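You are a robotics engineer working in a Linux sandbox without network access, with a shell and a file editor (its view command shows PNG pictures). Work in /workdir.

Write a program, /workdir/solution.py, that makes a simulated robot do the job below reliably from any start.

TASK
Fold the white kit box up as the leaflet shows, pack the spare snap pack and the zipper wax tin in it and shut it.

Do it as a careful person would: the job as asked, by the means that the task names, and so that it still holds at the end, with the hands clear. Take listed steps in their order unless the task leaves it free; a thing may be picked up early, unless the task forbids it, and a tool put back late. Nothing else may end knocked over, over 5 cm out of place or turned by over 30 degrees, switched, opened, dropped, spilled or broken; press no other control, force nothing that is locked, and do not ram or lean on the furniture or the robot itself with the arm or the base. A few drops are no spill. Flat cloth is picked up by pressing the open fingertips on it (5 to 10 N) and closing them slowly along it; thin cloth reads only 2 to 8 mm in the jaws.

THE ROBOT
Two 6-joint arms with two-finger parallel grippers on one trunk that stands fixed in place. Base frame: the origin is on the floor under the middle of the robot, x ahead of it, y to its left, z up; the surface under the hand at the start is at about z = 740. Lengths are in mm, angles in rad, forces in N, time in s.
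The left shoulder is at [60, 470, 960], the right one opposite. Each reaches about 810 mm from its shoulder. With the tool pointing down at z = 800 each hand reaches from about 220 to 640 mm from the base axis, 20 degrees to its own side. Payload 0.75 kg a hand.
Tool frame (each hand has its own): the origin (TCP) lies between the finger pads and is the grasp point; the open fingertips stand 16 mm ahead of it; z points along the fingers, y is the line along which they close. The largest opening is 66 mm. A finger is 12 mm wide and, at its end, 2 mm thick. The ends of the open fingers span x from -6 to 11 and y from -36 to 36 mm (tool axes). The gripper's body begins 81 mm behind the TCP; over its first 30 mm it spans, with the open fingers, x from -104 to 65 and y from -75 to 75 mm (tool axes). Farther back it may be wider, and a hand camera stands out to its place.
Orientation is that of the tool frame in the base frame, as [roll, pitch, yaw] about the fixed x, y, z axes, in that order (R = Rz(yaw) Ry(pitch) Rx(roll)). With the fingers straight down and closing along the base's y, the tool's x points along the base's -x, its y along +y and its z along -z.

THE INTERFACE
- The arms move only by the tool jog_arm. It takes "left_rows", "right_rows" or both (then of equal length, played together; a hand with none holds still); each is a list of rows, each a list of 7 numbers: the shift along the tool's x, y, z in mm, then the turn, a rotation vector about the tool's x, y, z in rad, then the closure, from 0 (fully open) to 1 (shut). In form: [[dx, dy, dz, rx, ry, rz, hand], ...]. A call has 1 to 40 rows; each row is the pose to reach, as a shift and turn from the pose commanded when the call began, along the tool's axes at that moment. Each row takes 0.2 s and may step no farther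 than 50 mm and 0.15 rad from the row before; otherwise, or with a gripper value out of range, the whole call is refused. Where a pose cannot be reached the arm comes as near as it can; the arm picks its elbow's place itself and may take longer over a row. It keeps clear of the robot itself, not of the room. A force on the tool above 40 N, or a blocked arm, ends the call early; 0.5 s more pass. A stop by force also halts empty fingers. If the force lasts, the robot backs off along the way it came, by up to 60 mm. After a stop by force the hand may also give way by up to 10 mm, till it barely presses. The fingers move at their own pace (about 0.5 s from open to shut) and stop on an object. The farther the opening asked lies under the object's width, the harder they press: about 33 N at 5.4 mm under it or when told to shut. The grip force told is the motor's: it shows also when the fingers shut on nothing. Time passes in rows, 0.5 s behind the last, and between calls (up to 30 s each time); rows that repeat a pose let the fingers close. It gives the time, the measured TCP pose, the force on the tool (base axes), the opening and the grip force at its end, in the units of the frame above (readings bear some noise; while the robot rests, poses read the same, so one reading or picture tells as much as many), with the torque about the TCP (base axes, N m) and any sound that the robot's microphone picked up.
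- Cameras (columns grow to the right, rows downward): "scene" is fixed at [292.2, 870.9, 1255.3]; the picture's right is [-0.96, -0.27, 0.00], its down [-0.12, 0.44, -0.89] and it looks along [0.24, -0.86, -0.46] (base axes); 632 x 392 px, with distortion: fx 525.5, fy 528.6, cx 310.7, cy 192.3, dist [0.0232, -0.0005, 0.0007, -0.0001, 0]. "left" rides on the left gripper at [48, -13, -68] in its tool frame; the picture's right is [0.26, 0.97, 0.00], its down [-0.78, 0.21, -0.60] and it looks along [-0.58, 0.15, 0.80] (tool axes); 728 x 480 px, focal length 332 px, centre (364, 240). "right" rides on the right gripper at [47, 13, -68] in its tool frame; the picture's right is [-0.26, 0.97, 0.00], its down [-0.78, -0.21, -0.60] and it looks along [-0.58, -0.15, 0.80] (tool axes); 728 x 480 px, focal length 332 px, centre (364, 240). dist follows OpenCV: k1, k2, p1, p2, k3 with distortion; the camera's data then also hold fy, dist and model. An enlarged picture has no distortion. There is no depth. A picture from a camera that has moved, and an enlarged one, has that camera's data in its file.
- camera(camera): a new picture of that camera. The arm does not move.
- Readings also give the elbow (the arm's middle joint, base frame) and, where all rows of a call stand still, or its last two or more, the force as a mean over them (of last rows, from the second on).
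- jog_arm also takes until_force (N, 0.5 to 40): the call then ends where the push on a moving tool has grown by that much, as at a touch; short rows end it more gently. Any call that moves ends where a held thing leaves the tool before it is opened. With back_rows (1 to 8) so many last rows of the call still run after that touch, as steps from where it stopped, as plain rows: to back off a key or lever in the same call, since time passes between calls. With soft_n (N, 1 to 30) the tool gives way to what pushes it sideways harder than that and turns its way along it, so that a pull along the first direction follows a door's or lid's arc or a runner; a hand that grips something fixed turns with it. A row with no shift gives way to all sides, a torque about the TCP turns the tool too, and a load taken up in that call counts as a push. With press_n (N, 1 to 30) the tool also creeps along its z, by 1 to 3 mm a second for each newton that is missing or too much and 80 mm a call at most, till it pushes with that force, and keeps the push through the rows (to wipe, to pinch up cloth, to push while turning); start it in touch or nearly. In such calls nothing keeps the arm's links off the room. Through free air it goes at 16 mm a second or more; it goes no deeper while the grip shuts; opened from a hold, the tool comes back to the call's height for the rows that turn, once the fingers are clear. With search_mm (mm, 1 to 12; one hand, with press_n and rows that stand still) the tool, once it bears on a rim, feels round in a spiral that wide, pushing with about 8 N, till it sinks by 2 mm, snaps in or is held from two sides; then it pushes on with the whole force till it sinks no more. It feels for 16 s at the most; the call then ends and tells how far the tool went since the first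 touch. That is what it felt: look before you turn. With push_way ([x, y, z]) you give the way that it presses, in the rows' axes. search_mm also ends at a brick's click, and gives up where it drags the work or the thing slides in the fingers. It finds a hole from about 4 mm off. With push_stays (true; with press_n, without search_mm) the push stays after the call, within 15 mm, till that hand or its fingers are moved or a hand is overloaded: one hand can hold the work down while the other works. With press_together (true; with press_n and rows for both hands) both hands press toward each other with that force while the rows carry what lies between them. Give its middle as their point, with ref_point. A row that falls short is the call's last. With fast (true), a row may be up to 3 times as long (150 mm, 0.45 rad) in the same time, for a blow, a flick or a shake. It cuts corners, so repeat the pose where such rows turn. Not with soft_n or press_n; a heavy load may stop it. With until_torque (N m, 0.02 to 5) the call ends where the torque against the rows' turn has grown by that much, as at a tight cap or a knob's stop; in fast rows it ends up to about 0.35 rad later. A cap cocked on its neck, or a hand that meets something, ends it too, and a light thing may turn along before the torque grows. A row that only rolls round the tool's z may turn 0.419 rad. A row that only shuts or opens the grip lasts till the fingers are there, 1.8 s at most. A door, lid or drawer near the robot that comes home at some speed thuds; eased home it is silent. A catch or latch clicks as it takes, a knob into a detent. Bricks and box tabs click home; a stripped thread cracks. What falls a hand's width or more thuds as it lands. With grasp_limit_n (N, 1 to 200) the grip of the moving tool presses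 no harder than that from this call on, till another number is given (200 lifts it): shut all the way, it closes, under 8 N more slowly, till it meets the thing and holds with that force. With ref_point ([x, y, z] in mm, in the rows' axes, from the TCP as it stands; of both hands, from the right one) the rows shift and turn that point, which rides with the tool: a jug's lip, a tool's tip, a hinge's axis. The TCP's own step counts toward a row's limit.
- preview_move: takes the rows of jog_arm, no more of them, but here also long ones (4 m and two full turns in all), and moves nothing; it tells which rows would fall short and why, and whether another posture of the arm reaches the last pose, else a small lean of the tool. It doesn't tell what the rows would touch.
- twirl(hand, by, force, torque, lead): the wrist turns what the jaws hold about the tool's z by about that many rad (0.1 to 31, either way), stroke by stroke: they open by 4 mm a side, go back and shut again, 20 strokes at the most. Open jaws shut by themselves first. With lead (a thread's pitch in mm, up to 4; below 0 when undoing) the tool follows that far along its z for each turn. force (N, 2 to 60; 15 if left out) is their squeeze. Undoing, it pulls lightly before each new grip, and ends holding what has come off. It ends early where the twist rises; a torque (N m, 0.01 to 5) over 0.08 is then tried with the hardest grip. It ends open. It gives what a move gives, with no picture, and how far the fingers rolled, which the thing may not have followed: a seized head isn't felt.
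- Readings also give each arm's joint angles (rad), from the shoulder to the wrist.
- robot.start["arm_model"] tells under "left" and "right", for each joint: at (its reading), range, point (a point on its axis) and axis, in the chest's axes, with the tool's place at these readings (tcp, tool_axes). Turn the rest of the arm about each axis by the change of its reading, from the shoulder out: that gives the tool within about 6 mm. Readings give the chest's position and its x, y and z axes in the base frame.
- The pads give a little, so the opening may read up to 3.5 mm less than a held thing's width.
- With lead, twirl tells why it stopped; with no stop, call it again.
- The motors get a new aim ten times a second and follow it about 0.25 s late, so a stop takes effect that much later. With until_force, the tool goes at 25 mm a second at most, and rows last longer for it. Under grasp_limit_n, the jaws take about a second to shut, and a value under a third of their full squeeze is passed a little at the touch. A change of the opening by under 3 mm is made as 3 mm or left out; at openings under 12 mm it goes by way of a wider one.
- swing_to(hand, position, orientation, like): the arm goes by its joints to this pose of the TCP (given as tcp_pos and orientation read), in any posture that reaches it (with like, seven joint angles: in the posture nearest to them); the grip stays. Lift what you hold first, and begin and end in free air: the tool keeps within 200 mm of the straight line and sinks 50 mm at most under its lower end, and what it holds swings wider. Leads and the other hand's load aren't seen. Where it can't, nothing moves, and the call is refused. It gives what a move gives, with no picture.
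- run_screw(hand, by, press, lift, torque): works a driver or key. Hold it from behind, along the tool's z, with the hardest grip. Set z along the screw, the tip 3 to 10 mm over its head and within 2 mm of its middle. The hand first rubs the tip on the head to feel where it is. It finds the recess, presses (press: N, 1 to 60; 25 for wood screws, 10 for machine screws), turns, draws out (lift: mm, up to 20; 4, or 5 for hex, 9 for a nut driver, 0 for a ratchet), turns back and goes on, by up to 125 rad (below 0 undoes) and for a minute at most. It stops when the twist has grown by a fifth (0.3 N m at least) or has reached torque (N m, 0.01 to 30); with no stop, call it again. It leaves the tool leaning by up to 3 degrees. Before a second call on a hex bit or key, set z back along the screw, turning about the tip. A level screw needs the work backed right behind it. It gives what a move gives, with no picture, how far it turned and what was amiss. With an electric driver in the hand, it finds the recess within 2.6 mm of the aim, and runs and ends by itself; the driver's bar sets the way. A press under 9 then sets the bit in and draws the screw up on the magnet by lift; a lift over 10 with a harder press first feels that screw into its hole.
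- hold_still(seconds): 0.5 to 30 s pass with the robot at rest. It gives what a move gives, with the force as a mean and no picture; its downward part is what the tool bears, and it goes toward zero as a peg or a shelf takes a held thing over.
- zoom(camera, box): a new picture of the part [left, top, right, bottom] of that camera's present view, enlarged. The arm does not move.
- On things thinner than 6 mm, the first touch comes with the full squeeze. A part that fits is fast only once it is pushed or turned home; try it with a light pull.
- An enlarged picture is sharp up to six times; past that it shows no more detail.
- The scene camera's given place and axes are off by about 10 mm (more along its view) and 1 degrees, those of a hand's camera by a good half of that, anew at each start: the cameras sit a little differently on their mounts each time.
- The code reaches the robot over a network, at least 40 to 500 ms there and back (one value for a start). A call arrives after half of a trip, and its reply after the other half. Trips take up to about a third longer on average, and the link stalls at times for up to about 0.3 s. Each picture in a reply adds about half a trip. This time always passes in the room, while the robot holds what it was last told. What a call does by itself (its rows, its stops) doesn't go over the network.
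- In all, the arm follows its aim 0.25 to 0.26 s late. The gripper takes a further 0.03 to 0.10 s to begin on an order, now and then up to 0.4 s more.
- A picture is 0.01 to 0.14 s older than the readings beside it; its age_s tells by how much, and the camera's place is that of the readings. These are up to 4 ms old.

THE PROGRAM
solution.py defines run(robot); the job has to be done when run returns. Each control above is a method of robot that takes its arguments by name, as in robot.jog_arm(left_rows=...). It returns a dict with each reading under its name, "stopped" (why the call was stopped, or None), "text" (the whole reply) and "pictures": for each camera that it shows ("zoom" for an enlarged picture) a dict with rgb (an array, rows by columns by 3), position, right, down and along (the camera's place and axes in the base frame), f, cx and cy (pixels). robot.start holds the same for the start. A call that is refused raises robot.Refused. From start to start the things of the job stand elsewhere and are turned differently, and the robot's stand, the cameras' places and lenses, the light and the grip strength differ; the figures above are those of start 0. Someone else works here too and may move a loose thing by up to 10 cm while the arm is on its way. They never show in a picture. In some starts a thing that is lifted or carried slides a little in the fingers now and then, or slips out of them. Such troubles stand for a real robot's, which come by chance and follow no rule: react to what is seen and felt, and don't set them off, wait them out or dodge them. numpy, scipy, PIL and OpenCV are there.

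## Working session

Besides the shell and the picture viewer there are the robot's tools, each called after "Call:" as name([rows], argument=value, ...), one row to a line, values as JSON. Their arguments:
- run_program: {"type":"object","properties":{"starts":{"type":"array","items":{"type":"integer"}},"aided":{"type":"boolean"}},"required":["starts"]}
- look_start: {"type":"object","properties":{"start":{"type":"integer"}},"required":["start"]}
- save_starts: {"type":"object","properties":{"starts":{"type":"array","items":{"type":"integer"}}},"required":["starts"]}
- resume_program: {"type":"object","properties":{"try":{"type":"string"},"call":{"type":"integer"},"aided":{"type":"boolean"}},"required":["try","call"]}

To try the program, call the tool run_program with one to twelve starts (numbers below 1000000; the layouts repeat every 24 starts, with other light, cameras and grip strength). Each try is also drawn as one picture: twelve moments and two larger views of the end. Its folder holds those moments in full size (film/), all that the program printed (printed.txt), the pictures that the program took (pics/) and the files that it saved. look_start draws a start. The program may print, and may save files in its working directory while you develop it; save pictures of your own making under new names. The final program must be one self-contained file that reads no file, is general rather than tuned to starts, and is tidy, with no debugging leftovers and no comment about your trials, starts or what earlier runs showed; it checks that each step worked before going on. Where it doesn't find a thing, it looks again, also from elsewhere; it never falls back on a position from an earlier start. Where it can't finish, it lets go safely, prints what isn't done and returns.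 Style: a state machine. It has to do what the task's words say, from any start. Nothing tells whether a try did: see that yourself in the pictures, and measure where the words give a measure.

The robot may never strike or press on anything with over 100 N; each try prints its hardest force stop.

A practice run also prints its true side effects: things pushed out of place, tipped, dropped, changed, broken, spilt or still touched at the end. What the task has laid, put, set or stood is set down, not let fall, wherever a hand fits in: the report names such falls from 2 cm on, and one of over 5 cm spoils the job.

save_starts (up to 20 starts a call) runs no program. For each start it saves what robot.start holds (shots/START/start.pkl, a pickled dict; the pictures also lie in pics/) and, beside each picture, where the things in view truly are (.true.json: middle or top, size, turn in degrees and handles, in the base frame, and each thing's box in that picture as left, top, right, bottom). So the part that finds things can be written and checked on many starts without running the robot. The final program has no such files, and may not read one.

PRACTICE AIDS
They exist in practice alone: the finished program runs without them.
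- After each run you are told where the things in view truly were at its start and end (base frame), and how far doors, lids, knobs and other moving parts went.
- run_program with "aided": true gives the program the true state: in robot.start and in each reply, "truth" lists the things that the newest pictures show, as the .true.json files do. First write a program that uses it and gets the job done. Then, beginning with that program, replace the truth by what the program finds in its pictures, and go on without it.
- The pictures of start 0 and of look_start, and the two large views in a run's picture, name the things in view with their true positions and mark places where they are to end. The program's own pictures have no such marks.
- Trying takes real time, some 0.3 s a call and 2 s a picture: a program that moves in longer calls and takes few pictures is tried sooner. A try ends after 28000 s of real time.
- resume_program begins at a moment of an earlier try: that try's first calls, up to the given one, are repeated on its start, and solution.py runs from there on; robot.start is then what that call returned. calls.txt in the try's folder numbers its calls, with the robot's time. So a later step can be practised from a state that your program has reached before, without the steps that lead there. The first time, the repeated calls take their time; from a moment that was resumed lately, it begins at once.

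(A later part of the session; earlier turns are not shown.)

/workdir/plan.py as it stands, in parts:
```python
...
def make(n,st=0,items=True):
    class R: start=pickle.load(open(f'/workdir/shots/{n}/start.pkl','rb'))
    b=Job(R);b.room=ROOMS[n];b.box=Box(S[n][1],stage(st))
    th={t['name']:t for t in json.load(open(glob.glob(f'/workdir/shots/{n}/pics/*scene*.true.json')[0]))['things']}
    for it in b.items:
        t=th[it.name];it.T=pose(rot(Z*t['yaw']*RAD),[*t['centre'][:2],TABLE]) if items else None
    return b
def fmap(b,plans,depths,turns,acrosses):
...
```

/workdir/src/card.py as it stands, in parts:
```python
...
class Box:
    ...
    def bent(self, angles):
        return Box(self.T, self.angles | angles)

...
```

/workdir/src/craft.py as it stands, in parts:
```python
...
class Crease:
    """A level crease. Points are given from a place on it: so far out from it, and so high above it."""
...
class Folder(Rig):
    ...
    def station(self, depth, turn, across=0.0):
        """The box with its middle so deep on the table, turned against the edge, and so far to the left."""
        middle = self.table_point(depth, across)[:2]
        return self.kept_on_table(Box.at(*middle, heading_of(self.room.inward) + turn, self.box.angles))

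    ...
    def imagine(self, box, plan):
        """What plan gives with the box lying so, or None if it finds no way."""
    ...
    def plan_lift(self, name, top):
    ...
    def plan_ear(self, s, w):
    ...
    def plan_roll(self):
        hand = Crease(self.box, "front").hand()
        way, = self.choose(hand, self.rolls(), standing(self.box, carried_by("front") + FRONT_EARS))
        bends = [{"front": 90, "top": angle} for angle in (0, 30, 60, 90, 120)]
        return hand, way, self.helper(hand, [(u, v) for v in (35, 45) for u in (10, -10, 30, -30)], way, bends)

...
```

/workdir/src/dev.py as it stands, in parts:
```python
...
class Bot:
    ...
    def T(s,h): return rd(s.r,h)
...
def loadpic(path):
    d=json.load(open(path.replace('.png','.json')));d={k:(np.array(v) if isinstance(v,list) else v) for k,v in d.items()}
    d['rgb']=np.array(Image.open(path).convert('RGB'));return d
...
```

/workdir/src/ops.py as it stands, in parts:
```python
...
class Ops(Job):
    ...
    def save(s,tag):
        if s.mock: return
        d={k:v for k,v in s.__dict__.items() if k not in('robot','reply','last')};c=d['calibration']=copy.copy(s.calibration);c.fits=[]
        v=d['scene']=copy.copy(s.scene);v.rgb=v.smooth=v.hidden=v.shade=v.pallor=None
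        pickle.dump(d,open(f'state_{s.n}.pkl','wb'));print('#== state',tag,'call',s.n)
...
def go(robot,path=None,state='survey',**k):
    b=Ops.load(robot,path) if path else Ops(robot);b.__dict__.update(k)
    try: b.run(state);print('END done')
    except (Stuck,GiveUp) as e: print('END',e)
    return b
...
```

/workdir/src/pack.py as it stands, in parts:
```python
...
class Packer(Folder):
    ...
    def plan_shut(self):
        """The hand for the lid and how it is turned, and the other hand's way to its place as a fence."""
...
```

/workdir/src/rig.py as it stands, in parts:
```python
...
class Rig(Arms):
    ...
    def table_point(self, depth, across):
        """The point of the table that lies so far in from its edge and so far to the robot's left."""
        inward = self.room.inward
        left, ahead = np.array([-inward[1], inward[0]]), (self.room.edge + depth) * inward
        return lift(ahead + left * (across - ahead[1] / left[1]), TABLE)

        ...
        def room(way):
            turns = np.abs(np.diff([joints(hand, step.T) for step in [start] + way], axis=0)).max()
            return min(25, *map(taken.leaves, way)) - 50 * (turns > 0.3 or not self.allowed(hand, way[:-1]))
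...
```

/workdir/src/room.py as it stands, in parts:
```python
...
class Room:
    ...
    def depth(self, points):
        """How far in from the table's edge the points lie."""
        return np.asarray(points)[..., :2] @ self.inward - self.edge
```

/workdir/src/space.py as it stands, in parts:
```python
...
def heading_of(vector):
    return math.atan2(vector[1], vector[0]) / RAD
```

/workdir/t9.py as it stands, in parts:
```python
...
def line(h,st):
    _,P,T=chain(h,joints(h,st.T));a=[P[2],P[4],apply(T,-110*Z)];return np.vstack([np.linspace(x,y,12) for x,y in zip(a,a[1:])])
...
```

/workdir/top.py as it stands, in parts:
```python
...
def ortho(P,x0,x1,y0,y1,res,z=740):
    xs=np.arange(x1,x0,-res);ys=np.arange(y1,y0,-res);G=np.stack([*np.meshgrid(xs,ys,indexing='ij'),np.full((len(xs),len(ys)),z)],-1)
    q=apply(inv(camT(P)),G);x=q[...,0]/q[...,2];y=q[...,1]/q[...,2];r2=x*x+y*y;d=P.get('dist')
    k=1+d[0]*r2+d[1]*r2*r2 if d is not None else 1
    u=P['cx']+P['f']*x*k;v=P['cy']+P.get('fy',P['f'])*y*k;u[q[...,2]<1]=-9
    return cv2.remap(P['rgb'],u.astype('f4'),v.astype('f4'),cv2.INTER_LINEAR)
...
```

```bash
cd /workdir && cat plan.py src/ops.py mock.py mockall.sh; ls runs/065_start38/pics
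```

```text
import os;os.environ['OMP_NUM_THREADS']=os.environ['OPENBLAS_NUM_THREADS']='1'
import sys,json,glob; sys.path.insert(0,'/workdir/src')
from ops import *
S=pickle.load(open('/workdir/scenes.pkl','rb'));ROOMS=pickle.load(open('/workdir/rooms.pkl','rb'))
def stage(n):
    A={}
    if n>=1: A|={('side',s):87.5 for s in(-1,1)}|{('ear',s,w):-15 for s in(-1,1) for w in(-1,1)}
    if n>=2: A|={('ear',s,w):90 for s in(-1,1) for w in(-1,1)}
    if n>=3: A|={'front':45}
    if n>=4: A|={'front':90,'top':93,'inner':87}
    if n>=5: A|={('wing',s):97 for s in(-1,1)}
    if n>=6: A|={'flap':61}
    if n>=7: A|={'back':40}
    return A
def make(n,st=0,items=True):
    class R: start=pickle.load(open(f'/workdir/shots/{n}/start.pkl','rb'))
    b=Job(R);b.room=ROOMS[n];b.box=Box(S[n][1],stage(st))
    th={t['name']:t for t in json.load(open(glob.glob(f'/workdir/shots/{n}/pics/*scene*.true.json')[0]))['things']}
    for it in b.items:
        t=th[it.name];it.T=pose(rot(Z*t['yaw']*RAD),[*t['centre'][:2],TABLE]) if items else None
    return b
def fmap(b,plans,depths,turns,acrosses):
    for t in turns:
        print('turn',t,'across',acrosses)
        for d in depths:
            row=[]
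            for a in acrosses:
                box=b.station(d,t,a);row.append(''.join(k if b.imagine(box,p) else '.' for k,p in plans.items())+('*' if abs(b.room.depth(box.T[:3,3])-d)>1 or abs(box.T[1,3]-a)>4 else ' '))
            print('  ',d,*row)
from job import *
from dev import extra
import pickle,time,os
np.set_printoptions(precision=1,suppress=True,linewidth=200)
import builtins,sys
if 'mock' not in sys.argv[0] and os.path.exists('solution.py') and os.getcwd()!='/workdir':
    _P=builtins.print;_L=open('log.txt','w',buffering=1);builtins.print=lambda *a,**k:_P(*a,file=_L)
NAMES={'front':'front wall','top':'wall top','inner':'inner wall','back':'back wall','lid':'lid','flap':'lid flap'}
for s,n in ((-1,'left'),(1,'right')):
    NAMES['side',s]=n+' side';NAMES['wing',s]=n+' lid wing';NAMES['ear',s,-1]=n+' front ear';NAMES['ear',s,1]=n+' back ear'
def short(k): return k if isinstance(k,str) else k[0][0]+''.join('-+'[x>0] for x in k[1:])
def packv(v):
    d={k:x for k,x in v.__dict__.items() if k not in('smooth','hidden','shade','rgb','pallor')};d['png']=cv2.imencode('.png',v.rgb)[1];return d
def unpackv(d):
    v=View(dict(rgb=cv2.imdecode(d['png'],1),f=d['focus'][0],fy=d['focus'][1],cx=d['centre'][0],cy=d['centre'][1],position=d['told'][:3,3],right=d['told'][:3,0],down=d['told'][:3,1],along=d['told'][:3,2]),d['camera'],d['tool']);v.eye=d['eye'];return v
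def fmt(A): return ' '.join(f'{short(k)}={v:.0f}' for k,v in A.items() if abs(v)>.9 and not(k[0] in('side','ear') and A.get('inner',0)>80 and abs(v-91)<3.5))
class Ops(Job):
    truth=None;t=0;n=0;mock=False;cheat=True;stop=None;cap=760
    def take(s,r):
        super().take(r)
        if s.truth is None: s.truth={};s.n=-1
        s.t=r.get('time_s',s.t);s.n+=1
        if s.n>s.cap: raise GiveUp('cap')
        for t in r.get('truth') or []:
            k=t['name'].replace('white kit box ','');o=s.truth.get(k)
            if o and 'centre' in t and k in('white kit box','spare snap pack','zipper wax tin') and (math.dist(o['centre'],t['centre'])>25 or t['tilt']>6 and t['tilt']>o['tilt']+3): print('  ~',s.n,k,o['centre'],'->',t['centre'],'tilt',t['tilt']) if k!='white kit box' or not s.__dict__.get('moving') else 0
            s.truth[k]=t
        e=[l for l in extra(r) if l.strip()] if 'text' in r else []
        if e and 'time_s' in r and len(r.get('pictures') or [])<2: print('  !',s.n,[l[:160] for l in e])
        return r
    def true_angles(s): return {k:float(s.truth[n]['now']) for k,n in NAMES.items() if n in s.truth}
    def true_error(s):
        t=s.truth.get('white kit box')
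        return f"tilt {t['tilt']} true-est {np.r_[np.array(t['centre'][:2])-s.box.T[:2,3],(t['yaw']-s.box.yaw+90)%180-90]}" if t else ''
    def views(s):
        s.last=super().views();return s.last
    def follow(s):
        if s.mock: s.unsure=[];return [1]
        before,creases=s.box,list(s.unsure)
        import rig;t0=rig.track;got=[]
        rig.track=lambda *a:(got.append(t0(*a)),got[0])[1]
        r=super().follow();rig.track=t0;A=s.true_angles()
        o='est: '+' '.join(f'{short(k)}={v:.0f}' for k,v in got[0].box.angles.items() if k in creases or abs(v-A.get(k,v))>9)+f' fit {got[0].share:.2f}'
        print(f'look #{s.n} t={s.t:.0f}',fmt(A),o,'moved',offset(s.box.T,before.T)[[0,1,5]]/[1,1,RAD],s.true_error())
        pickle.dump(dict(views=[packv(v) for v in s.last],creases=creases,before=before,box=s.box,true=A,truth=s.truth.get('white kit box'),hands={h:s[h].step for h in HANDS},items=[it.T for it in s.items],n=s.n),open('looks.pkl','ab'))
        return r
    def spot_items(s,views):
        if s.mock:
            for it in s.items:
                t=s.truth[it.name];it.seen=True
                if it.T is None: it.T=pose(rot(Z*t['yaw']*RAD),[*t['centre'][:2],TABLE])
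            return
        super().spot_items(views)
        print('    items',*[None if not it.seen else (np.array(s.truth[it.name]['centre'][:2])-it.T[:2,3]).round() if it.name in s.truth else it.T[:2,3].round() for it in s.items])
    def confirm(s):
        if s.mock: return
        import rig;F=rig.Fit;got=[]
        rig.Fit=lambda *a,**k:(got.append(F(*a,**k)),got[0])[1]
        try: super().confirm()
        finally: rig.Fit=F;f=got[0];print('    confirm',f.expected,round(f.share,2),offset(f.box.T,s.box.T)[[0,1,5]]/[1,1,RAD])
    def probe(s,hand,step=None):
        if s.mock or not s.truth: print('    probe gap',s[hand].gap,'F',s[hand].force,'err',None if step is None else s[hand].tip-tip_of(step.T));return
        F=s[hand].force;s.picture('scene');print('    probe',fmt(s.true_angles()),s.true_error(),'gap',s[hand].gap,'F',F,'err',None if step is None else s[hand].tip-tip_of(step.T))
    def aim_at(s,hand,item):
        if s.mock: return True
        T=item.T;r=super().aim_at(hand,item);print('    aim',r,None if item.T is None else offset(item.T,T)[[0,1,5]]/[1,1,RAD]);return r
    def attempt(s,what):
        print('#--',what,s.attempts[what]+1,'call',s.n);super().attempt(what)
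    def press(b,force=HOLD,**steps):
        if len(steps)==1:
            for h,st in steps.items(): print('  holder',h,apply(inv(b.box.T),tip_of(st.T))[:2].round(),'pitch',round(math.asin(-st.T[2,2])/RAD))
        super().press(force,**steps)
    def carry(b,goal):
        print('#carry',goal.T[:2,3],round(goal.yaw));b.moving=1;super().carry(goal)
    def slide(b,goal):
        print('#slide',goal.T[:2,3],round(goal.yaw));b.moving=1;super().slide(goal)
    def arrange(b,*a):
        r=super().arrange(*a);b.moving=0;return r
    def fetch(s,item):
        print('#fetch',item.name)
        if s.mock: w=s.plan_fetch(item)[1]
        super().fetch(item)
        if s.mock: item.T=pose(p=tip_of(w[-1].T)-tip_of(w[0].T))@item.T
    def search(s,item):
        print('#search',item.name);super().search(item)
    def roll_front(s):
        r=super().roll_front();s.clicks+=2*s.mock;return r
    def flap_inside(s):
        if s.mock: return True
        r=super().flap_inside();print('    flap inside',r,fmt(s.true_angles()));return r
    def calibrate(s):
        super().calibrate();print('misfits',s.calibration.misfits,'room',round(heading_of(s.room.inward),1),round(s.room.edge),round(s.room.back))
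    def save(s,tag):
        if s.mock: return
        d={k:v for k,v in s.__dict__.items() if k not in('robot','reply','last')};c=d['calibration']=copy.copy(s.calibration);c.fits=[]
        v=d['scene']=copy.copy(s.scene);v.rgb=v.smooth=v.hidden=v.shade=v.pallor=None
        pickle.dump(d,open(f'state_{s.n}.pkl','wb'));print('#== state',tag,'call',s.n)
    @classmethod
    def load(c,robot,path):
        s=c.__new__(c);s.__dict__.update(pickle.load(open(path,'rb')));s.robot=robot;s.reply=robot.start
        for it in s.items: it.seen=getattr(it,'seen',it.T is not None);it.put=getattr(it,'put',it.packed)
        s.__dict__={'unsure':[],'held':None}|s.__dict__
        return s
def _saving(name):
    def state(s):
        if name==s.stop: return 'done'
        s.save(name);return getattr(Job,name)(s)
    setattr(Ops,name,state)
for _n in 'sides ears front roll lock wings flap back pack lower tuck shut'.split(): _saving(_n)
def go(robot,path=None,state='survey',**k):
    b=Ops.load(robot,path) if path else Ops(robot);b.__dict__.update(k)
    try: b.run(state);print('END done')
    except (Stuck,GiveUp) as e: print('END',e)
    return b
def auto(robot,cands,**k):
    """cands: (run,call,state); picks the one whose arms match the start"""
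    def d(c):
        a=pickle.load(open(f'/workdir/runs/{c[0]}/state_{c[1]}.pkl','rb'))
        return abs(a['t']-robot.start['time_s'])
    c=min(cands,key=d);print('resume',c,d(c));return go(robot,f'/workdir/runs/{c[0]}/state_{c[1]}.pkl',c[2],**k)
"""kinematic dry run: python mock.py start   (pictures are those of the start; Dev.mock=True; calibrate is skipped)"""
import os;os.environ['OMP_NUM_THREADS']=os.environ['OPENBLAS_NUM_THREADS']='1'
import sys,pickle,json,glob,runpy,copy; sys.path.insert(0,'/workdir/src')
from ops import *
import rig
class Refused(Exception):pass
class Fake:
    Refused=Refused
    def __init__(s,n):
        d=pickle.load(open(f'/workdir/shots/{n}/start.pkl','rb'));s.pics=d['pictures']
        s.truth=json.load(open(glob.glob(f'/workdir/shots/{n}/pics/*scene*.true.json')[0]))['things']
        s.T={h:pose(Rotation.from_euler('xyz',d[h+'_orientation']).as_matrix(),d[h+'_tcp_pos']) for h in HANDS};s.gap={h:66. for h in HANDS};s.t=0;s.n=0
        s.start=dict(s.rep(),pictures=s.pics)
    def rep(s):
        r=dict(time_s=s.t,stopped=None,text='',truth=s.truth,pictures={})
        for h in HANDS:
            r.update({h+'_tcp_pos':s.T[h][:3,3].tolist(),h+'_orientation':Rotation.from_matrix(s.T[h][:3,:3]).as_euler('xyz').tolist(),h+'_finger_gap':max(s.gap[h],47 if getattr(s,'limit',200)<100 else 1.8),h+'_ft_force':[0,0,0],h+'_finger_force':0})
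        return r
    def jog_arm(s,left_rows=None,right_rows=None,**k):
        rows={h:r for h,r in zip(HANDS,(left_rows,right_rows)) if r};T0=dict(s.T);s.limit=k.get('grasp_limit_n',getattr(s,'limit',200));s.n+=1;warn={}
        N=len(next(iter(rows.values())));assert 1<=N<=40
        for i in range(N):
            for h,r in rows.items():
                T=T0[h]@pose(rot(r[i][3:6]),r[i][:3]);D=inv(s.T[h])@T;assert 0<=r[i][6]<=1
                assert np.linalg.norm(D[:3,3])<=50 and np.linalg.norm(rotvec(D[:3,:3]))<=.15
                q0=joints(h,s.T[h]);s.T[h]=T;s.gap[h]=66*(1-r[i][6]);q=joints(h,T)
                if (q<JOINT_LOW).any() or (q>JOINT_HIGH).any() or np.abs(forward(h,q)-T).max()>.5 or np.abs(q-q0).max()>.6: warn[h+' limit']=q.round(2).tolist()
                if q[4]<.12: warn[h+' singular']=q.round(2).tolist()
                p=hand_points(h,Step(T,s.gap[h]))
                if ((p[:,0]<182)&(p[:,2]<836)).any(): warn[h+' stand']=1
                if hasattr(Fake,'room') and Fake.room.depth(p).max()>Fake.room.back: warn[h+' back']=round(Fake.room.depth(p).max()-Fake.room.back)
            g=clearance('left',Step(s.T['left'],s.gap['left']),hand_points('right',Step(s.T['right'],s.gap['right'])))
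            if g<warn.get('hands',5): warn['hands']=round(g,1)
        s.t+=N*.2+.5
        key=tuple(sorted(warn))
        if warn and key!=getattr(s,'last',None):
            import traceback;print('WARN call',s.n,warn,[f.name for f in traceback.extract_stack()[-7:-2]])
        if warn or s.n>getattr(s,'lastn',0)+3: s.last=key
        if warn: s.lastn=s.n
        return s.rep()
    def hold_still(s,seconds): s.t+=seconds;s.n+=1;return s.rep()
    def camera(s,camera): s.n+=1;return dict(stopped=None,text='taken',truth=s.truth,pictures={camera:s.pics[camera]})
    def zoom(s,camera,box): s.n+=1;return dict(stopped=None,text='taken',truth=s.truth,pictures={'zoom':s.pics[camera]})
import motion;motion.trailing=lambda h,T:(np.zeros(6),np.zeros(6));motion.STIFFNESS=motion.STIFFNESS*1e6
Ops.mock=True
def load(c,robot,path):
    s=c.__new__(c);s.__dict__.update(pickle.load(open(path,'rb')));s.robot=robot;s.views=[];s.reply=robot.start;Fake.room=s.room
    for h in HANDS: robot.T[h]=s[h].told;robot.gap[h]=s[h].gap;s[h].aim=Step(s[h].told,s[h].gap)
    return s
Ops.load=classmethod(load)
import builtins;P=builtins.print
builtins.print=lambda *x,**k:P(*x,**{'end':'\n' if '-v' in sys.argv else ' ',**k}) if 'file' in k or '-v' in sys.argv or (x and str(x[0]).startswith(('WARN','In state','#c','#s','#f','END'))) else None
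import functools
for n in [int(a) for a in sys.argv[1:] if a!='-v'] or [20]:
    def calibrate(s):
        s.calibration.misfits=0
        s.box=Box(pickle.load(open('/workdir/scenes.pkl','rb'))[n][1]);s.room=Fake.room=pickle.load(open('/workdir/rooms.pkl','rb'))[n];s.park(*HANDS)
        for h in HANDS:
            for st in s.viewpoints(h,4): s.travel(**{h:st})
            s.park(h)
    Rig.calibrate=calibrate
    F=Fake(n);t=time.time()
    try: runpy.run_path('/workdir/solution.py')['run'](F);P(n,'ok',F.n,'calls',round(F.t),'s; cpu',round(time.time()-t))
    except (Stuck,GiveUp) as e: P(n,'STUCK',e)
#!/bin/bash
# mockall.sh starts...
cd /workdir; printf '%s\n' "$@" | xargs -P2 -I{} sh -c 'python mock.py {} > /tmp/mock_{}.txt 2>&1'; for n in "$@"; do sed 's/#//g; s/\. */ /g' /tmp/mock_$n.txt | cut -c1-${W:-700}; done
000_left.json
000_left.png
000_right.json
000_right.png
000_scene.json
000_scene.png
```

View /workdir/runs/065_start38/pics/000_scene.png

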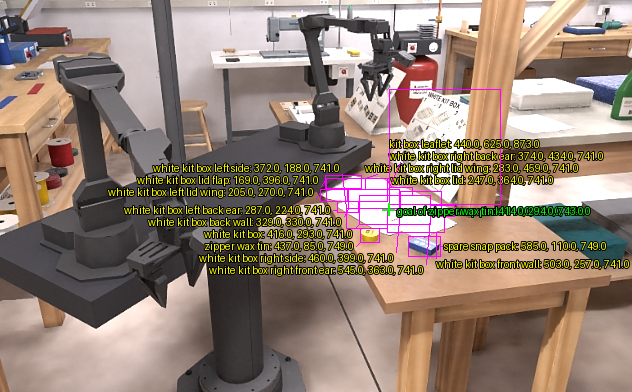

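```bash
cd /workdir && cat > solution.py <<'E'
import sys; sys.path.insert(0,'/workdir/src')
from ops import *
def run(robot):
    go(robot)
E
cp -r src keep/src_065; cat src/space.py src/motion.py
```

```text
from calib import *
from scipy.spatial import ConvexHull
import functools, itertools
# ---8<---
# ---------------------------------------------------------------- the hands' shape and the room they need

STAND = (188.0, 842.0)


def block(*spans):
    return np.array(list(itertools.product(*spans)), float)


def thinned(points, cell):
    return points[np.unique(np.round(points / cell), axis=0, return_index=True)[1]]


@functools.cache
def hand_shape(hand, gap):
    """A hand as convex parts, in its tool frame: points on their surface, and the planes of each."""
    finger = np.vstack([block(x, y, [TIP - depth]) for depth, x, y in (
        (0, (-3, 8), (0, 2)), (62, (-26, 30), (4.5, 26)), (72, (-26, 30), (5, 27.5)), (97, (-18, 22), (6, 27.5)))])
    eye = MOUNT[hand][1, 3]
    parts = [(finger + Y * gap / 2) * [1, s, 1] for s in (-1, 1)] + [
        block((-20, 22), (-75, 75), (-103, -75)), block((-35, 35), (-45, 45), (-104, -96)),
        block((40, 66), (eye - 13, eye + 13), (-90, -63)), block((-38, 25), (-28, 28), (-230, -104)),
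        np.vstack([block((-108, -60), (-22, 22), (-135, -90)), block((-60, -20), (-12, 12), (-150, -125))])]
    points, planes = [], []
    for part in parts:
        hull = ConvexHull(part)
        planes.append(np.unique(hull.equations.round(4), axis=0).astype("f4"))
        for a, b, c in part[hull.simplices]:
            n = int(max(map(np.linalg.norm, (b - a, c - a, c - b))) / 8) + 1
            points += [a + (b - a) * i / n + (c - a) * j / n for i in range(n + 1) for j in range(n + 1 - i)]
    return np.vstack(parts + [thinned(np.array(points), 10)]), planes


def hand_points(hand, step):
    return apply(step.T, hand_shape(hand, 6 * round(step.gap / 6))[0])


def clearance(hand, step, points):
    """About how far the points are from the hand, up to 40 mm."""
    T = inv(step.T).astype("f4")
    x, y, z = points = T[:3, :3] @ points.T.astype("f4") + T[:3, 3:]
    points = points[:, (np.abs(x + 20) < 130) & (np.abs(y) < 115) & (np.abs(z + 105) < 165)]
    parts = hand_shape(hand, 6 * round(step.gap / 6))[1]
    return float(min((planes[:, :3] @ points + planes[:, 3:]).max(0).min(initial=40) for planes in parts))


def arm_line(hand, step):
    """Points on the middle line of the forearm and the wrist."""
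    _, points, T = chain(hand, joints(hand, step.T))
    return np.vstack([np.linspace(points[2], points[4], 10), np.linspace(points[4], apply(T, -110 * Z), 4)])


class Sweep:
    """The room that an arm passes through, and other points for the other arm to keep away from."""

    def __init__(self, hand, steps, *others):
        self.hand = OTHER[hand]
        steps = steps[:1] + between({hand: steps}, 20, 0.2)[hand]
        self.points = np.vstack([thinned(np.vstack([hand_points(hand, step) for step in steps]), 9), *others])
        self.line = thinned(np.vstack([arm_line(hand, step) for step in steps]), 15)

    def leaves(self, step):
        """The room that is left to the other arm at a step."""
        apart = np.linalg.norm(arm_line(self.hand, step)[:, None] - self.line, axis=-1).min()
        return min(apart - 100, clearance(self.hand, step, self.points))


def panel_points(name):
    corners, lengths, along, _ = SIDES[name]
    rim = [corner + t * d for corner, length, t in zip(corners, lengths, along) for d in np.arange(0, length, 5)]
    face = grid(*(np.arange(low + 5, high, 10) for low, high in zip(corners.min(0), corners.max(0))), 0).reshape(-1, 3)
    return np.vstack([lift(rim), face[within(name, face)]])


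PANEL_POINTS = {name: panel_points(name) for name in PANELS}


def card_points(box, without=()):
    return np.vstack([apply(T, PANEL_POINTS[name]) for name, T in box.frames().items() if name not in without])


def standing(box, without=()):
    """Points on the parts of the box that rise from the table."""
    points = card_points(box, without)
    return points[points[:, 2] > TABLE + 8]


def pointing(heading, pitch, roll):
    """The tool's axes when it points along the heading, pitch degrees downward; at roll 0 its camera is underneath."""
    return rot(Z * heading * RAD) @ rot(Y * (90 + pitch) * RAD) @ rot(Z * roll * RAD)


def holding(R, local, point):
    """The pose with axes R that brings a point of the tool to a point in the room."""
    return pose(R, np.asarray(point, float) - R @ np.asarray(local, float))


def fingertip(R, point):
    """The shut fingers, resting with their lowest corner at the point's height."""
    low = (block((-3, 8), (-2, 2), [0]) @ R.T)
    return Step(holding(R, TIP * Z + R.T @ low[low[:, 2] < low[:, 2].min() + 0.6].mean(0), point), 0.0)


def blade(R, point, behind, gap=OPEN):
    """The open hand with the tip of one finger at the point: the one that lies toward behind."""
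    return Step(holding(R, [2.5, math.copysign(gap / 2 + 1, R[:, 1] @ behind), TIP], point), gap)


def heading_of(vector):
    return math.atan2(vector[1], vector[0]) / RAD
from base import *
# ---8<---
# ---------------------------------------------------------------- arms

HANDS = ("left", "right")
OTHER = {"left": "right", "right": "left"}
SHOULDER = {"left": np.array([60.0, 470, 960]), "right": np.array([60.0, -470, 960])}
UPPER_ARM, FOREARM, WRIST, ELBOW_OFFSET = 305.9, 300.0, 199.8, 0.1965
JOINT_LOW = np.array([-3.05, -1.7, 0.035, -3.05, -1.833, -3.05])
JOINT_HIGH = np.array([3.05, 1.222, 3.107, 3.05, 2.199, 3.05])
STIFFNESS = np.array([43, 265, 227, 10, 37, 10]) * 1000.0
TIP = 16.0
OPEN = 66.0


def joints(hand, T):
    """Joint angles that put the tool at T (elbow up), stretched out where T is too far."""
    R = T[:3, :3]
    w = T[:3, 3] - WRIST * R[:, 2] - SHOULDER[hand]
    azimuth, radius = math.atan2(w[1], w[0]), math.hypot(w[0], w[1])
    d = min(max(math.hypot(radius, w[2]), 50), UPPER_ARM + FOREARM - 1e-6)
    bend = math.acos((d * d - UPPER_ARM ** 2 - FOREARM ** 2) / (2 * UPPER_ARM * FOREARM))
    lean = math.atan2(radius, w[2]) - math.atan2(FOREARM * math.sin(bend), UPPER_ARM + FOREARM * math.cos(bend))
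    M = (rot(Z * azimuth) @ rot(Y * (lean + bend))).T @ R
    return np.array([azimuth, lean - ELBOW_OFFSET, bend + ELBOW_OFFSET, math.atan2(M[1, 2], M[0, 2]),
                     math.acos(min(max(M[2, 2], -1), 1)), math.atan2(M[2, 1], -M[2, 0])])


def chain(hand, q):
    """The axis of each joint, a point on it, and the tool's pose."""
    links = (0 * Z, rot(Y * ELBOW_OFFSET) @ Z * UPPER_ARM, FOREARM * Z, 0 * Z, 0 * Z, WRIST * Z)
    R, p, directions, points = np.eye(3), SHOULDER[hand], [], []
    for angle, axis, link in zip(q, (Z, Y, Y, Z, Y, Z), links):
        directions.append(R @ axis)
        points.append(p)
        R = R @ rot(axis * angle)
        p = p + R @ link
    return np.array(directions), np.array(points), pose(R, p)


def forward(hand, q):
    return chain(hand, q)[2]


def tip_of(T):
    return apply(T, TIP * Z)


def trailing(hand, T):
    """How far each joint trails its command by friction, when turning forward and when turning back."""
    radius = np.linalg.norm((T[:3, 3] - SHOULDER[hand])[:2])
    return (np.array([-3.5, 2, -2.5, -5, -4.5, -5]) / 1000,
            np.array([3.2, 6.7 + 0.072 * radius, 15.3, 5, 5, 5]) / 1000)


class Step:
    """A pose for the tool, with the opening of its fingers and the force that their tips are to push with."""

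    def __init__(self, T, gap=None, push=(0, 0, 0)):
        self.T, self.gap, self.push = T, gap, np.array(push, float)

    def toward(self, other, t):
        return Step(blend(self.T, other.T, t), (1 - t) * self.gap + t * other.gap, (1 - t) * self.push + t * other.push)

    def shifted(self, shift):
        return Step(pose(p=shift) @ self.T, self.gap)


class Arm:
    """Keeps track of one arm's command and leads it by the offsets, friction and softness of its joints."""

    def __init__(self, hand, reading):
        self.hand = hand
        self.offset = np.zeros(6)
        self.read(reading)
        self.aim = Step(self.told, self.gap)
        self.push = np.zeros(3)

    def read(self, reading):
        R = Rotation.from_euler("xyz", reading[self.hand + "_orientation"]).as_matrix()
        self.told = pose(R, reading[self.hand + "_tcp_pos"])
        self.q = joints(self.hand, self.told)
        self.gap = reading[self.hand + "_finger_gap"]
        self.force = np.array(reading[self.hand + "_ft_force"], float)

    @property
    def now(self):
        return forward(self.hand, self.q + self.offset)

    @property
    def tip(self):
        return tip_of(self.now)

    @property
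    def step(self):
        return Step(self.now, self.aim.gap, self.push)

    def spare(self, T):
        """How far (rad) the arm is at T from its nearest limit or dead point; negative if T is out of reach."""
        q = joints(self.hand, T)
        told = q - self.offset
        return min((told - JOINT_LOW).min() - 0.08, (JOINT_HIGH - told).min() - 0.08, min(q[4], told[4]) - 0.2,
                   min(q[2], told[2]) - ELBOW_OFFSET - 0.2)

    def loaded(self, step):
        """The joint readings that the motors have to aim at for a step, friction aside."""
        q = joints(self.hand, step.T)
        if step.push.any():
            directions, points, _ = chain(self.hand, q)
            q = q + np.cross(directions, tip_of(step.T) - points) @ step.push / STIFFNESS
        return q - self.offset

    def lead(self, steps):
        """Commands that make the tool pass through the steps."""
        last = self.loaded(self.step)
        lag = wrap(last - joints(self.hand, self.aim.T))
        self.way = np.zeros(6)
        commands = []
        for step in steps:
            q = self.loaded(step)
            change = wrap(q - last)
            moved = np.abs(change) > 0.0015
            self.way[moved] = np.sign(change[moved])
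            last = np.where(moved, q, last)
            ahead, back = trailing(self.hand, step.T)
            lag = np.where(self.way > 0, ahead, np.where(self.way < 0, back, lag))
            commands.append(Step(forward(self.hand, q - lag), step.gap))
        self.push = steps[-1].push
        return commands

    def relearn(self):
        """After a move through free air, the reading tells where the command must lie."""
        ahead, back = trailing(self.hand, self.told)
        lag = np.clip(wrap(self.q - joints(self.hand, self.aim.T)), ahead, back)
        lag = np.where(self.way > 0, ahead, np.where(self.way < 0, back, lag))
        self.aim = Step(forward(self.hand, self.q - lag), self.aim.gap)


def between(paths, mm, rad):
    """Fills in equally long lists of steps so that no hand goes farther than mm or rad at a time."""
    filled = {hand: [] for hand in paths}
    for i in range(1, len(next(iter(paths.values())))):
        count = 1
        for path in paths.values():
            a, b = path[i - 1], path[i]
            D = inv(a.T) @ b.T
            count = max(count, math.ceil(np.linalg.norm(D[:3, 3]) / mm), math.ceil(np.linalg.norm(b.push - a.push) / 4),
                        math.ceil(np.linalg.norm(rotvec(D[:3, :3])) / rad))
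        for hand, path in paths.items():
            filled[hand] += [path[i - 1].toward(path[i], (k + 1) / count) for k in range(count)]
    return filled


class Arms:
    def __init__(self, robot):
        self.robot = robot
        self.arm = {hand: Arm(hand, robot.start) for hand in HANDS}
        self.clicks = 0
        self.take(robot.start)

    def __getitem__(self, hand):
        return self.arm[hand]

    def take(self, reply):
        self.reply = reply
        self.clicks += sum(line.count("click") for line in reply.get("text", "").splitlines() if line.startswith("heard"))
        for hand, arm in self.arm.items():
            if hand + "_tcp_pos" in reply:
                arm.read(reply)
        return reply

    def send(self, commands, **options):
        """Plays commands; returns False if the robot stopped early."""
        commands = between({hand: [self[hand].aim] + path for hand, path in commands.items()}, 48, 0.145)
        for first in range(0, len(next(iter(commands.values()))), 40):
            rows = {}
            for hand, path in commands.items():
                rows[hand + "_rows"] = []
                for step in path[first:first + 40]:
                    D = inv(self[hand].aim.T) @ step.T
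                    row = [*D[:3, 3], *rotvec(D[:3, :3]), np.clip(1 - step.gap / OPEN, 0, 1)]
                    rows[hand + "_rows"].append([float(value) for value in row])
                self[hand].aim = step
            self.take(self.robot.jog_arm(**rows, **options))
            if self.reply["stopped"]:
                for hand in commands:
                    self[hand].aim, self[hand].push = Step(self[hand].told, self[hand].aim.gap), np.zeros(3)
                return False
        return True

    def move(self, speed, free=False, **paths):
        """Moves the tools through their lists of steps, at speed in mm/s; free says that they end touching nothing."""
        paths = {hand: [self[hand].step] + path for hand, path in paths.items()}
        wanted = between(paths, speed * 0.2, min(0.12, 0.02 + speed * 0.001))
        done = self.send({hand: self[hand].lead(path) for hand, path in wanted.items()})
        if done and free:
            for hand in paths:
                self[hand].relearn()
        return done

    def place(self, speed, within=1.5, **paths):
        """A move through free air that is corrected until the fingertips are read at their goal."""
        done = self.move(speed, True, **paths)
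        for _ in range(2):
            paths = {hand: path[-1:] for hand, path in paths.items()
                     if np.linalg.norm(self[hand].tip - tip_of(path[-1].T)) > within}
            if not done or not paths:
                break
            done = self.move(speed, True, **paths)
        return done

    def grip(self, hand, gap, **options):
        return self.send({hand: [Step(self[hand].aim.T, gap)]}, **options)

    def wait(self, seconds):
        self.take(self.robot.hold_still(seconds=seconds))
```

```bash
cd /workdir && cat > t31.py <<'E'
from plan import *
b=make(14,0)
print(heading_of(b.room.inward),b.room.edge,b.room.back,b.box.T[:2,3],b.box.yaw,[it.T[:2,3] for it in b.items], b.room.depth(b.box.T[:3,3]))
print(vars(b.room).keys())
for a in (-100,0,100,200,300): print(a,b.table_point(50,a))
plans={'l':lambda r:r.plan_lift(('side',-1),157),'r':lambda r:r.plan_lift(('side',1),157)}
b=make(14,0,items=False)
fmap(b,plans,(46,56),(-90,-100,-110),(0,50,100,150,200,250,300))
E
time python t31.py; cat src/room.py
```

```text
44.44307631466131 310.77233467688217 331.3901126287078 [416. 293.] 67.0 [array([585., 110.]), array([437.,  85.])] 191.38807828095645
dict_keys(['inward', 'edge', 'back'])
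-100 [575.3 -71.4 740. ]
0 [505.3   0.  740. ]
100 [435.3  71.4 740. ]
200 [365.3 142.8 740. ]
300 [295.3 214.2 740. ]
turn -90 across (0, 50, 100, 150, 200, 250, 300)
   46 lr* lr* lr* .r* .r* .r* .r*
   56 lr* lr* lr* .r* .r* .r* .r*
turn -100 across (0, 50, 100, 150, 200, 250, 300)
   46 lr* .r* .r* .r* .r* .r* .r*
   56 lr* .r* .r* .r* .r* .r* .r*
turn -110 across (0, 50, 100, 150, 200, 250, 300)
   46 .r* .r* .r* .r* .r* .r* .r*
   56 .r* .r* .r* .r* .r* .r* .r*
from space import *
from scipy import ndimage
# ---8<---
# ---------------------------------------------------------------- the table


def borders(view, box):
    """Where the table's colour ends in a view: rows of x, y, the way to the table, and how pale it is beyond."""
    cell = 2.5
    points = grid(*(box.point(0, 50)[k] + np.arange(-420, 420, cell) for k in (0, 1)), TABLE)
    colours, seen = view.colours(points)
    seen &= points[..., 0] > STAND[0] + 15
    if view.camera in HANDS:
        seen &= colours.max(-1) > 0.33 * view.white
    flat = apply(inv(box.T), points)
    card = np.any([within(name, flat, 6) for name in PANELS], 0)
    logs = np.log(colours + 8)
    look = np.stack([logs[..., 0] - logs[..., 2], logs[..., 0] - logs[..., 1], logs.mean(-1)], -1)
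    around = ndimage.binary_dilation(card, iterations=20) & ~card & seen & (colours.max(-1) > 0.33 * view.white)
    if around.sum() < 200:
        return np.empty((0, 5))
    unlike = look - np.median(look[around], 0)
    wood = np.exp(-0.5 * ((unlike / [0.2, 0.12, 0.45]) ** 2).sum(-1))
    slopes = np.array([ndimage.gaussian_filter(look / [0.1, 0.06, 0.15], (1, 1, 0), order) for order in ((1, 0, 0), (0, 1, 0))])
    strength = np.linalg.norm(slopes, axis=(0, 3))
    i, j = np.nonzero((strength > 0.35) & ndimage.binary_erosion(seen & ~card, iterations=4))
    way = np.array([ndimage.gaussian_filter(wood, 1.5, order)[i, j] for order in ((1, 0), (0, 1))])
    way /= np.linalg.norm(way, axis=0) + 1e-9

    def beside(image, cells):
        return map_coordinates(image, np.array([i, j]) + cells * way, order=1)
    crest = (strength[i, j] >= beside(strength, 1)) & (strength[i, j] > beside(strength, -1))
    keep = crest & (beside(wood, 3) > 0.4) & (beside(wood, 3) > beside(wood, -3) + 0.15)
    pale = (beside(unlike[..., 0], -3) < -0.15) & (beside(logs[..., 2], -3) > beside(logs[..., 2], 3) + 0.25)
    return np.column_stack([points[i, j, :2], way.T, pale])[keep]


def straight_line(marks, angles, middle, nearest, farthest):
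    """The direction across the line that most of the marks lie on, and those marks."""
    best = (np.array([1.0, 0.0]), marks[:0])
    for angle in angles:
        way = np.array([math.cos(angle * RAD), math.sin(angle * RAD)])
        facing = marks[marks[:, 2:4] @ way > 0.9]
        distance = (middle - facing[:, :2]) @ way
        counts, bounds = np.histogram(distance, np.arange(nearest, farthest, 2.0))
        on = np.abs(distance - bounds[np.convolve(counts, [1, 2, 1], "same").argmax()] - 1) < 3
        if on.sum() > len(best[1]):
            best = (way, facing[on])
    return best


class Room:
    """The free strip of the table, between its near edge and whatever stands at its back."""

    def __init__(self, views, box):
        found, middle = [borders(view, box) for view in views], box.point(0, 50)[:2]
        if not self.find_edge(np.vstack(found), middle, np.arange(-70, 70.1, 0.5), 30):
            raise Stuck("the table's edge is not to be seen")
        # From outside the table its side face shows too, and passes for more of the top.
        from_above = [marks for marks, view in zip(found, views) if self.depth(view.eye[:3, 3]) > -30]
        self.find_edge(np.vstack(from_above + [found[0][:0]]), middle, heading_of(self.inward) + np.arange(-2, 2.1, 0.5), 100)
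        marks = np.vstack(found)
        _, at_back = straight_line(marks[marks[:, 4] > 0], heading_of(-self.inward) + np.arange(-12, 13), middle, 110, 400)
        self.back = np.percentile(self.depth(at_back), 3) if len(at_back) > 25 else self.depth(middle) + 250

    def find_edge(self, marks, middle, angles, least):
        way, on_edge = straight_line(marks, angles, middle, 30, 330)
        if len(on_edge) >= least:
            across = np.linalg.svd(on_edge[:, :2] - on_edge[:, :2].mean(0), full_matrices=False)[2][1]
            self.inward = across * np.sign(across @ way)
            self.edge = (on_edge[:, :2] @ self.inward).mean()
        return len(on_edge) >= least

    def depth(self, points):
        """How far in from the table's edge the points lie."""
        return np.asarray(points)[..., :2] @ self.inward - self.edge
real	0m14.942s
user	0m14.540s
sys	0m0.138s
```

```bash
cd /workdir && cat > t31.py <<'E'
from plan import *
b=make(14,0)
print([ (b.room.depth(it.T[:3,3]), (it.T[:2,3]-b.table_point(b.room.depth(it.T[:3,3]),0)[:2])@np.array([-b.room.inward[1],b.room.inward[0]])) for it in b.items])
for a in (150,200,250,300,350):
  for t in (-70,-80,-90,-100):
    box=b.station(50,t,a);o=[]
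    for s in (-1,1):
        r=copy.copy(b);r.box=box
        try: r.plan_lift(('side',s),157);o.append('ok')
        except Stuck as e: o.append(str(e))
    print(a,t,box.T[:2,3],round(box.yaw),round(b.room.depth(box.T[:3,3])),o)
E
time python t31.py; cat top.py | head -30
```

```text
[(np.float64(183.9083741586163), np.float64(154.07317918822613)), (np.float64(60.73929140476099), np.float64(119.05654755453837))]
150 -70 [277.7 207.4] -26 33 ['the left hand finds no room', 'the right hand finds no room']
150 -80 [279.6 202.6] -36 31 ['the left hand finds no room', 'ok']
150 -90 [283.  209.1] -46 38 ['the left hand finds no room', 'ok']
150 -100 [272.2 210.2] -56 31 ['the left hand finds no room', 'ok']
200 -70 [277.7 207.4] -26 33 ['the left hand finds no room', 'the right hand finds no room']
200 -80 [279.6 202.6] -36 31 ['the left hand finds no room', 'ok']
200 -90 [283.  209.1] -46 38 ['the left hand finds no room', 'ok']
200 -100 [272.2 210.2] -56 31 ['the left hand finds no room', 'ok']
250 -70 [277.7 207.4] -26 33 ['the left hand finds no room', 'the right hand finds no room']
250 -80 [279.6 202.6] -36 31 ['the left hand finds no room', 'ok']
250 -90 [283.  209.1] -46 38 ['the left hand finds no room', 'ok']
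250 -100 [272.2 210.2] -56 31 ['the left hand finds no room', 'ok']
300 -70 [277.7 207.4] -26 33 ['the left hand finds no room', 'the right hand finds no room']
300 -80 [279.6 202.6] -36 31 ['the left hand finds no room', 'ok']
300 -90 [283.  209.1] -46 38 ['the left hand finds no room', 'ok']
300 -100 [272.2 210.2] -56 31 ['the left hand finds no room', 'ok']
350 -70 [247.9 237.8] -26 33 ['the left hand finds no room', 'the right hand finds no room']
350 -80 [246.5 236.4] -36 31 ['the left hand finds no room', 'the right hand finds no room']
350 -90 [251.5 241.3] -46 38 ['the left hand finds no room', 'ok']
350 -100 [246.5 236.4] -56 31 ['the left hand finds no room', 'ok']
import sys,glob; sys.path.insert(0,'src')
from dev import *
def ortho(P,x0,x1,y0,y1,res,z=740):
    xs=np.arange(x1,x0,-res);ys=np.arange(y1,y0,-res);G=np.stack([*np.meshgrid(xs,ys,indexing='ij'),np.full((len(xs),len(ys)),z)],-1)
    q=apply(inv(camT(P)),G);x=q[...,0]/q[...,2];y=q[...,1]/q[...,2];r2=x*x+y*y;d=P.get('dist')
    k=1+d[0]*r2+d[1]*r2*r2 if d is not None else 1
    u=P['cx']+P['f']*x*k;v=P['cy']+P.get('fy',P['f'])*y*k;u[q[...,2]<1]=-9
    return cv2.remap(P['rgb'],u.astype('f4'),v.astype('f4'),cv2.INTER_LINEAR)
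if __name__=='__main__':
  T=[]
  for s in range(24):
    P=loadpic(f'shots/{s}/pics/000_scene.png');im=ortho(P,100,800,-450,500,3)
    for x in range(200,800,100): cv2.line(im,(0,int((800-x)/3)),(400,int((800-x)/3)),(0,255,255) if x in(300,600) else (0,120,120),1)
    cv2.line(im,(int(500/3),0),(int(500/3),300),(0,255,255),1);cv2.putText(im,str(s),(3,14),0,.5,(0,255,0),2);T.append(im)
  Image.fromarray(np.vstack([np.hstack(T[i:i+5] if i<20 else T[i:]+[T[0]*0]) for i in range(0,24,5)])).save('pics/m.png')
real	0m9.134s
user	0m8.963s
sys	0m0.062s
```

```bash
cd /workdir && cat > t32.py <<'E'
from top import *
import pickle
P=loadpic('shots/14/pics/000_scene.png');im=ortho(P,0,900,-350,750,1.5)
for x in range(100,900,100): cv2.line(im,(0,int((900-x)/1.5)),(800,int((900-x)/1.5)),(0,120,120),1);cv2.putText(im,str(x),(3,int((900-x)/1.5)),0,.4,(255,0,0),1)
for y in range(-300,800,100): cv2.line(im,(int((750-y)/1.5),0),(int((750-y)/1.5),600),(0,120,120),1);cv2.putText(im,str(y),(int((750-y)/1.5),12),0,.4,(255,0,0),1)
Image.fromarray(im).save('pics/m.png')
E
python t32.py; cat shots/14/pics/000_scene.json
```

```text
{"position": [688.4, -512.9, 1097.4], "right": [0.8928, 0.4504, 0.0], "down": [0.1239, -0.2456, -0.9614], "along": [-0.433, 0.8584, -0.275], "f": 525.5, "cx": 310.7, "cy": 192.3, "fy": 528.6, "dist": [0.0232, -0.0005, 0.0007, -0.0001, 0], "model": "radial", "age_s": 0.049}
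```

View /workdir/pics/m.png

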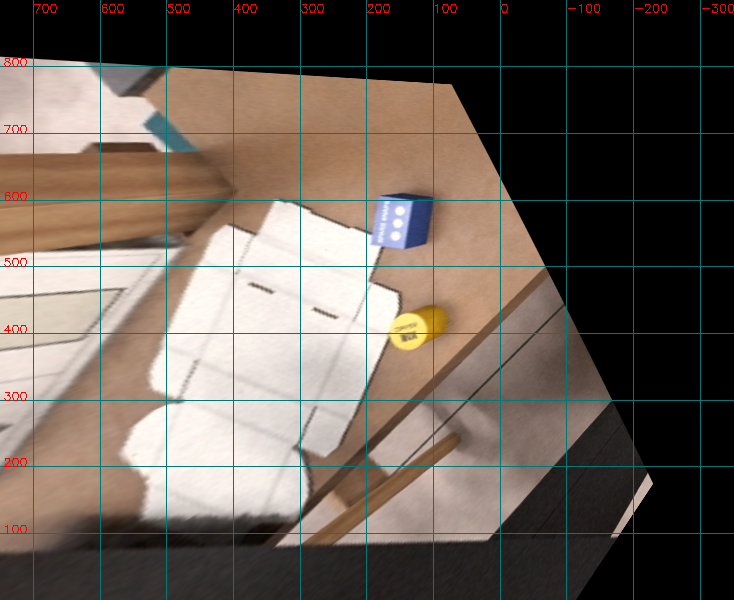

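```bash
cd /workdir && sed -i "s#shots/14/pics/000_scene.png#runs/065_start38/pics/000_scene.png#; s/0,900,-350,750,1.5/0,900,-350,750,1.5/" t32.py && python t32.py; cat runs/065_start38/pics/000_scene.json | head -c 400
```

```text
{"position": [1003.6, -1093.8, 1433.9], "right": [0.8445, 0.5355, 0.0], "down": [0.2099, -0.331, -0.92], "along": [-0.4927, 0.777, -0.3919], "f": 525.5, "cx": 310.7, "cy": 192.3, "fy": 528.6, "dist": [0.0232, -0.0005, 0.0007, -0.0001, 0], "model": "radial", "age_s": 0.101}
```

View /workdir/pics/m.png

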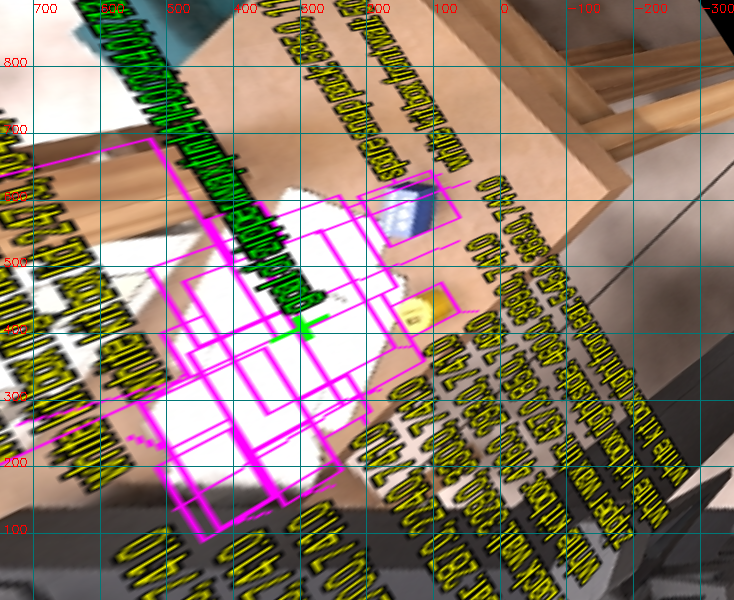

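```bash
cd /workdir && cat > t31.py <<'E'
from plan import *
import sys
A=(-100,-50,0,50,100,150,200,250,300)
which=sys.argv[1]
if which=='a':
    b=make(14,1,items=False);print('ears')
    fmap(b,{'a':lambda r:r.plan_ear(-1,1),'b':lambda r:r.plan_ear(-1,-1),'c':lambda r:r.plan_ear(1,1),'d':lambda r:r.plan_ear(1,-1)},(50,),(-76,-90,-104),A)
    b=make(14,2,items=False);print('front')
    fmap(b,{'f':lambda r:r.plan_lift('front',92),'r':lambda r:(setattr(r,'box',r.box.bent({'front':45})),r.plan_roll())},(50,),(-8,-16,0),A)
else:
    b=make(14,4,items=False);print('wings')
    fmap(b,{'l':lambda r:r.plan_lift(('wing',-1),168),'r':lambda r:r.plan_lift(('wing',1),168)},(180,),(90,80,100),A)
    b=make(14,5,items=False);print('flap/back')
    fmap(b,{'f':lambda r:r.plan_lift('flap',120),'b':lambda r:(setattr(r,'box',r.box.bent({'flap':60})),r.plan_lift('back',97)),'s':lambda r:(setattr(r,'box',r.box.bent({'flap':60,'back':40})),r.plan_shut())},(116,92),(20,10),A)
E
(python t31.py a > /tmp/a.txt &  python t31.py b > /tmp/b.txt; wait); cat /tmp/a.txt /tmp/b.txt
```

```text
ears
turn -76 across (-100, -50, 0, 50, 100, 150, 200, 250, 300)
   50 ....* ....* ....* ....* ...d* ....* ....* ....* ....*
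turn -90 across (-100, -50, 0, 50, 100, 150, 200, 250, 300)
   50 ....* ...d* ...d* ...d* ...d* ....* ....* ....* ....*
turn -104 across (-100, -50, 0, 50, 100, 150, 200, 250, 300)
   50 ...d* ...d* ...d* ....* ....* ...d* ...d* ....* ....*
front
turn -8 across (-100, -50, 0, 50, 100, 150, 200, 250, 300)
   50 ..* ..* f.  f.* f.* f.* f.* f.* f.*
turn -16 across (-100, -50, 0, 50, 100, 150, 200, 250, 300)
   50 ..* ..* fr  fr* fr* fr* fr* f.* f.*
turn 0 across (-100, -50, 0, 50, 100, 150, 200, 250, 300)
   50 ..* f.* f.  f.* f.* f.* f.* f.* f.*
wings
turn 90 across (-100, -50, 0, 50, 100, 150, 200, 250, 300)
   180 ..* ..* ..  lr* lr* lr* lr* lr* l.*
turn 80 across (-100, -50, 0, 50, 100, 150, 200, 250, 300)
   180 ..* ..* l.  l.* l.* l.* l.* l.* l.*
turn 100 across (-100, -50, 0, 50, 100, 150, 200, 250, 300)
   180 ..* ..* ..  ..* .r* .r* .r* ..* ..*
flap/back
turn 20 across (-100, -50, 0, 50, 100, 150, 200, 250, 300)
   116 ...* ...* f..  ...* ...* ...* ...* ...* ...*
   92 ...* ...* ...  ...* ...* ...* ...* ...* ...*
turn 10 across (-100, -50, 0, 50, 100, 150, 200, 250, 300)
   116 ...* ...* ...  ...* ...* ...* ...* ...* ...*
   92 ...* f..* ...  ...* ...* ...* ...* ...* ...*
```

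```bash
cd /workdir && cat > t33.py <<'E'
from plan import *
import craft
def fm(b,plans,depths,turns,A):
    for t in turns:
        for d in depths:
            row=[]
            for a in A:
                box=b.station(d,t,a);o=''
                for k,p in plans.items():
                    c='.'
                    for h in HANDS:
                        craft.Crease.hand=lambda s:h
                        if b.imagine(box,p): c=h[0] if c=='.' else 'B'
                    o+=c
                row.append(o)
            print(f'turn {t:4d} depth {d:3d} ({b.room.depth(box.T[:3,3]):.0f})',*row,flush=True)
A=(-50,0,50,100,150,200,250,300)
def wi(**k): return lambda r:setattr(r,'box',r.box.bent(k))
b=make(14,1,items=False);print('ears',A)
fm(b,{'a':lambda r:r.plan_ear(-1,1),'b':lambda r:r.plan_ear(-1,-1),'c':lambda r:r.plan_ear(1,1),'d':lambda r:r.plan_ear(1,-1)},(50,90),(-70,-90,-110,-130,-150,-170),A)
b=make(14,2,items=False);print('front')
fm(b,{'f':lambda r:r.plan_lift('front',92),'r':lambda r:(wi(front=45)(r),r.plan_roll())},(50,),(-8,-16,-24,188,196,180),A)
b=make(14,5,items=False);print('flap/back')
fm(b,{'f':lambda r:r.plan_lift('flap',120),'b':lambda r:(wi(flap=60)(r),r.plan_lift('back',97)),'s':lambda r:(wi(flap=60,back=40)(r),r.plan_shut())},(116,92),(160,168,150,20,5),A)
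print('shut')
fm(b,{'s':lambda r:(wi(flap=60,back=40)(r),r.plan_shut())},(120,170),(-20,-40,-60,140,120,180,200),A)
E
nohup python t33.py > /tmp/t33.txt 2>&1 &
cd /workdir && ./mockall.sh 11 16 | grep -o "WARN[^]]*\]\|END.*\|In state[^.]*"
```

```text
END done 11 ok 338 calls 773 s; cpu 28
END done 16 ok 350 calls 814 s; cpu 29
```

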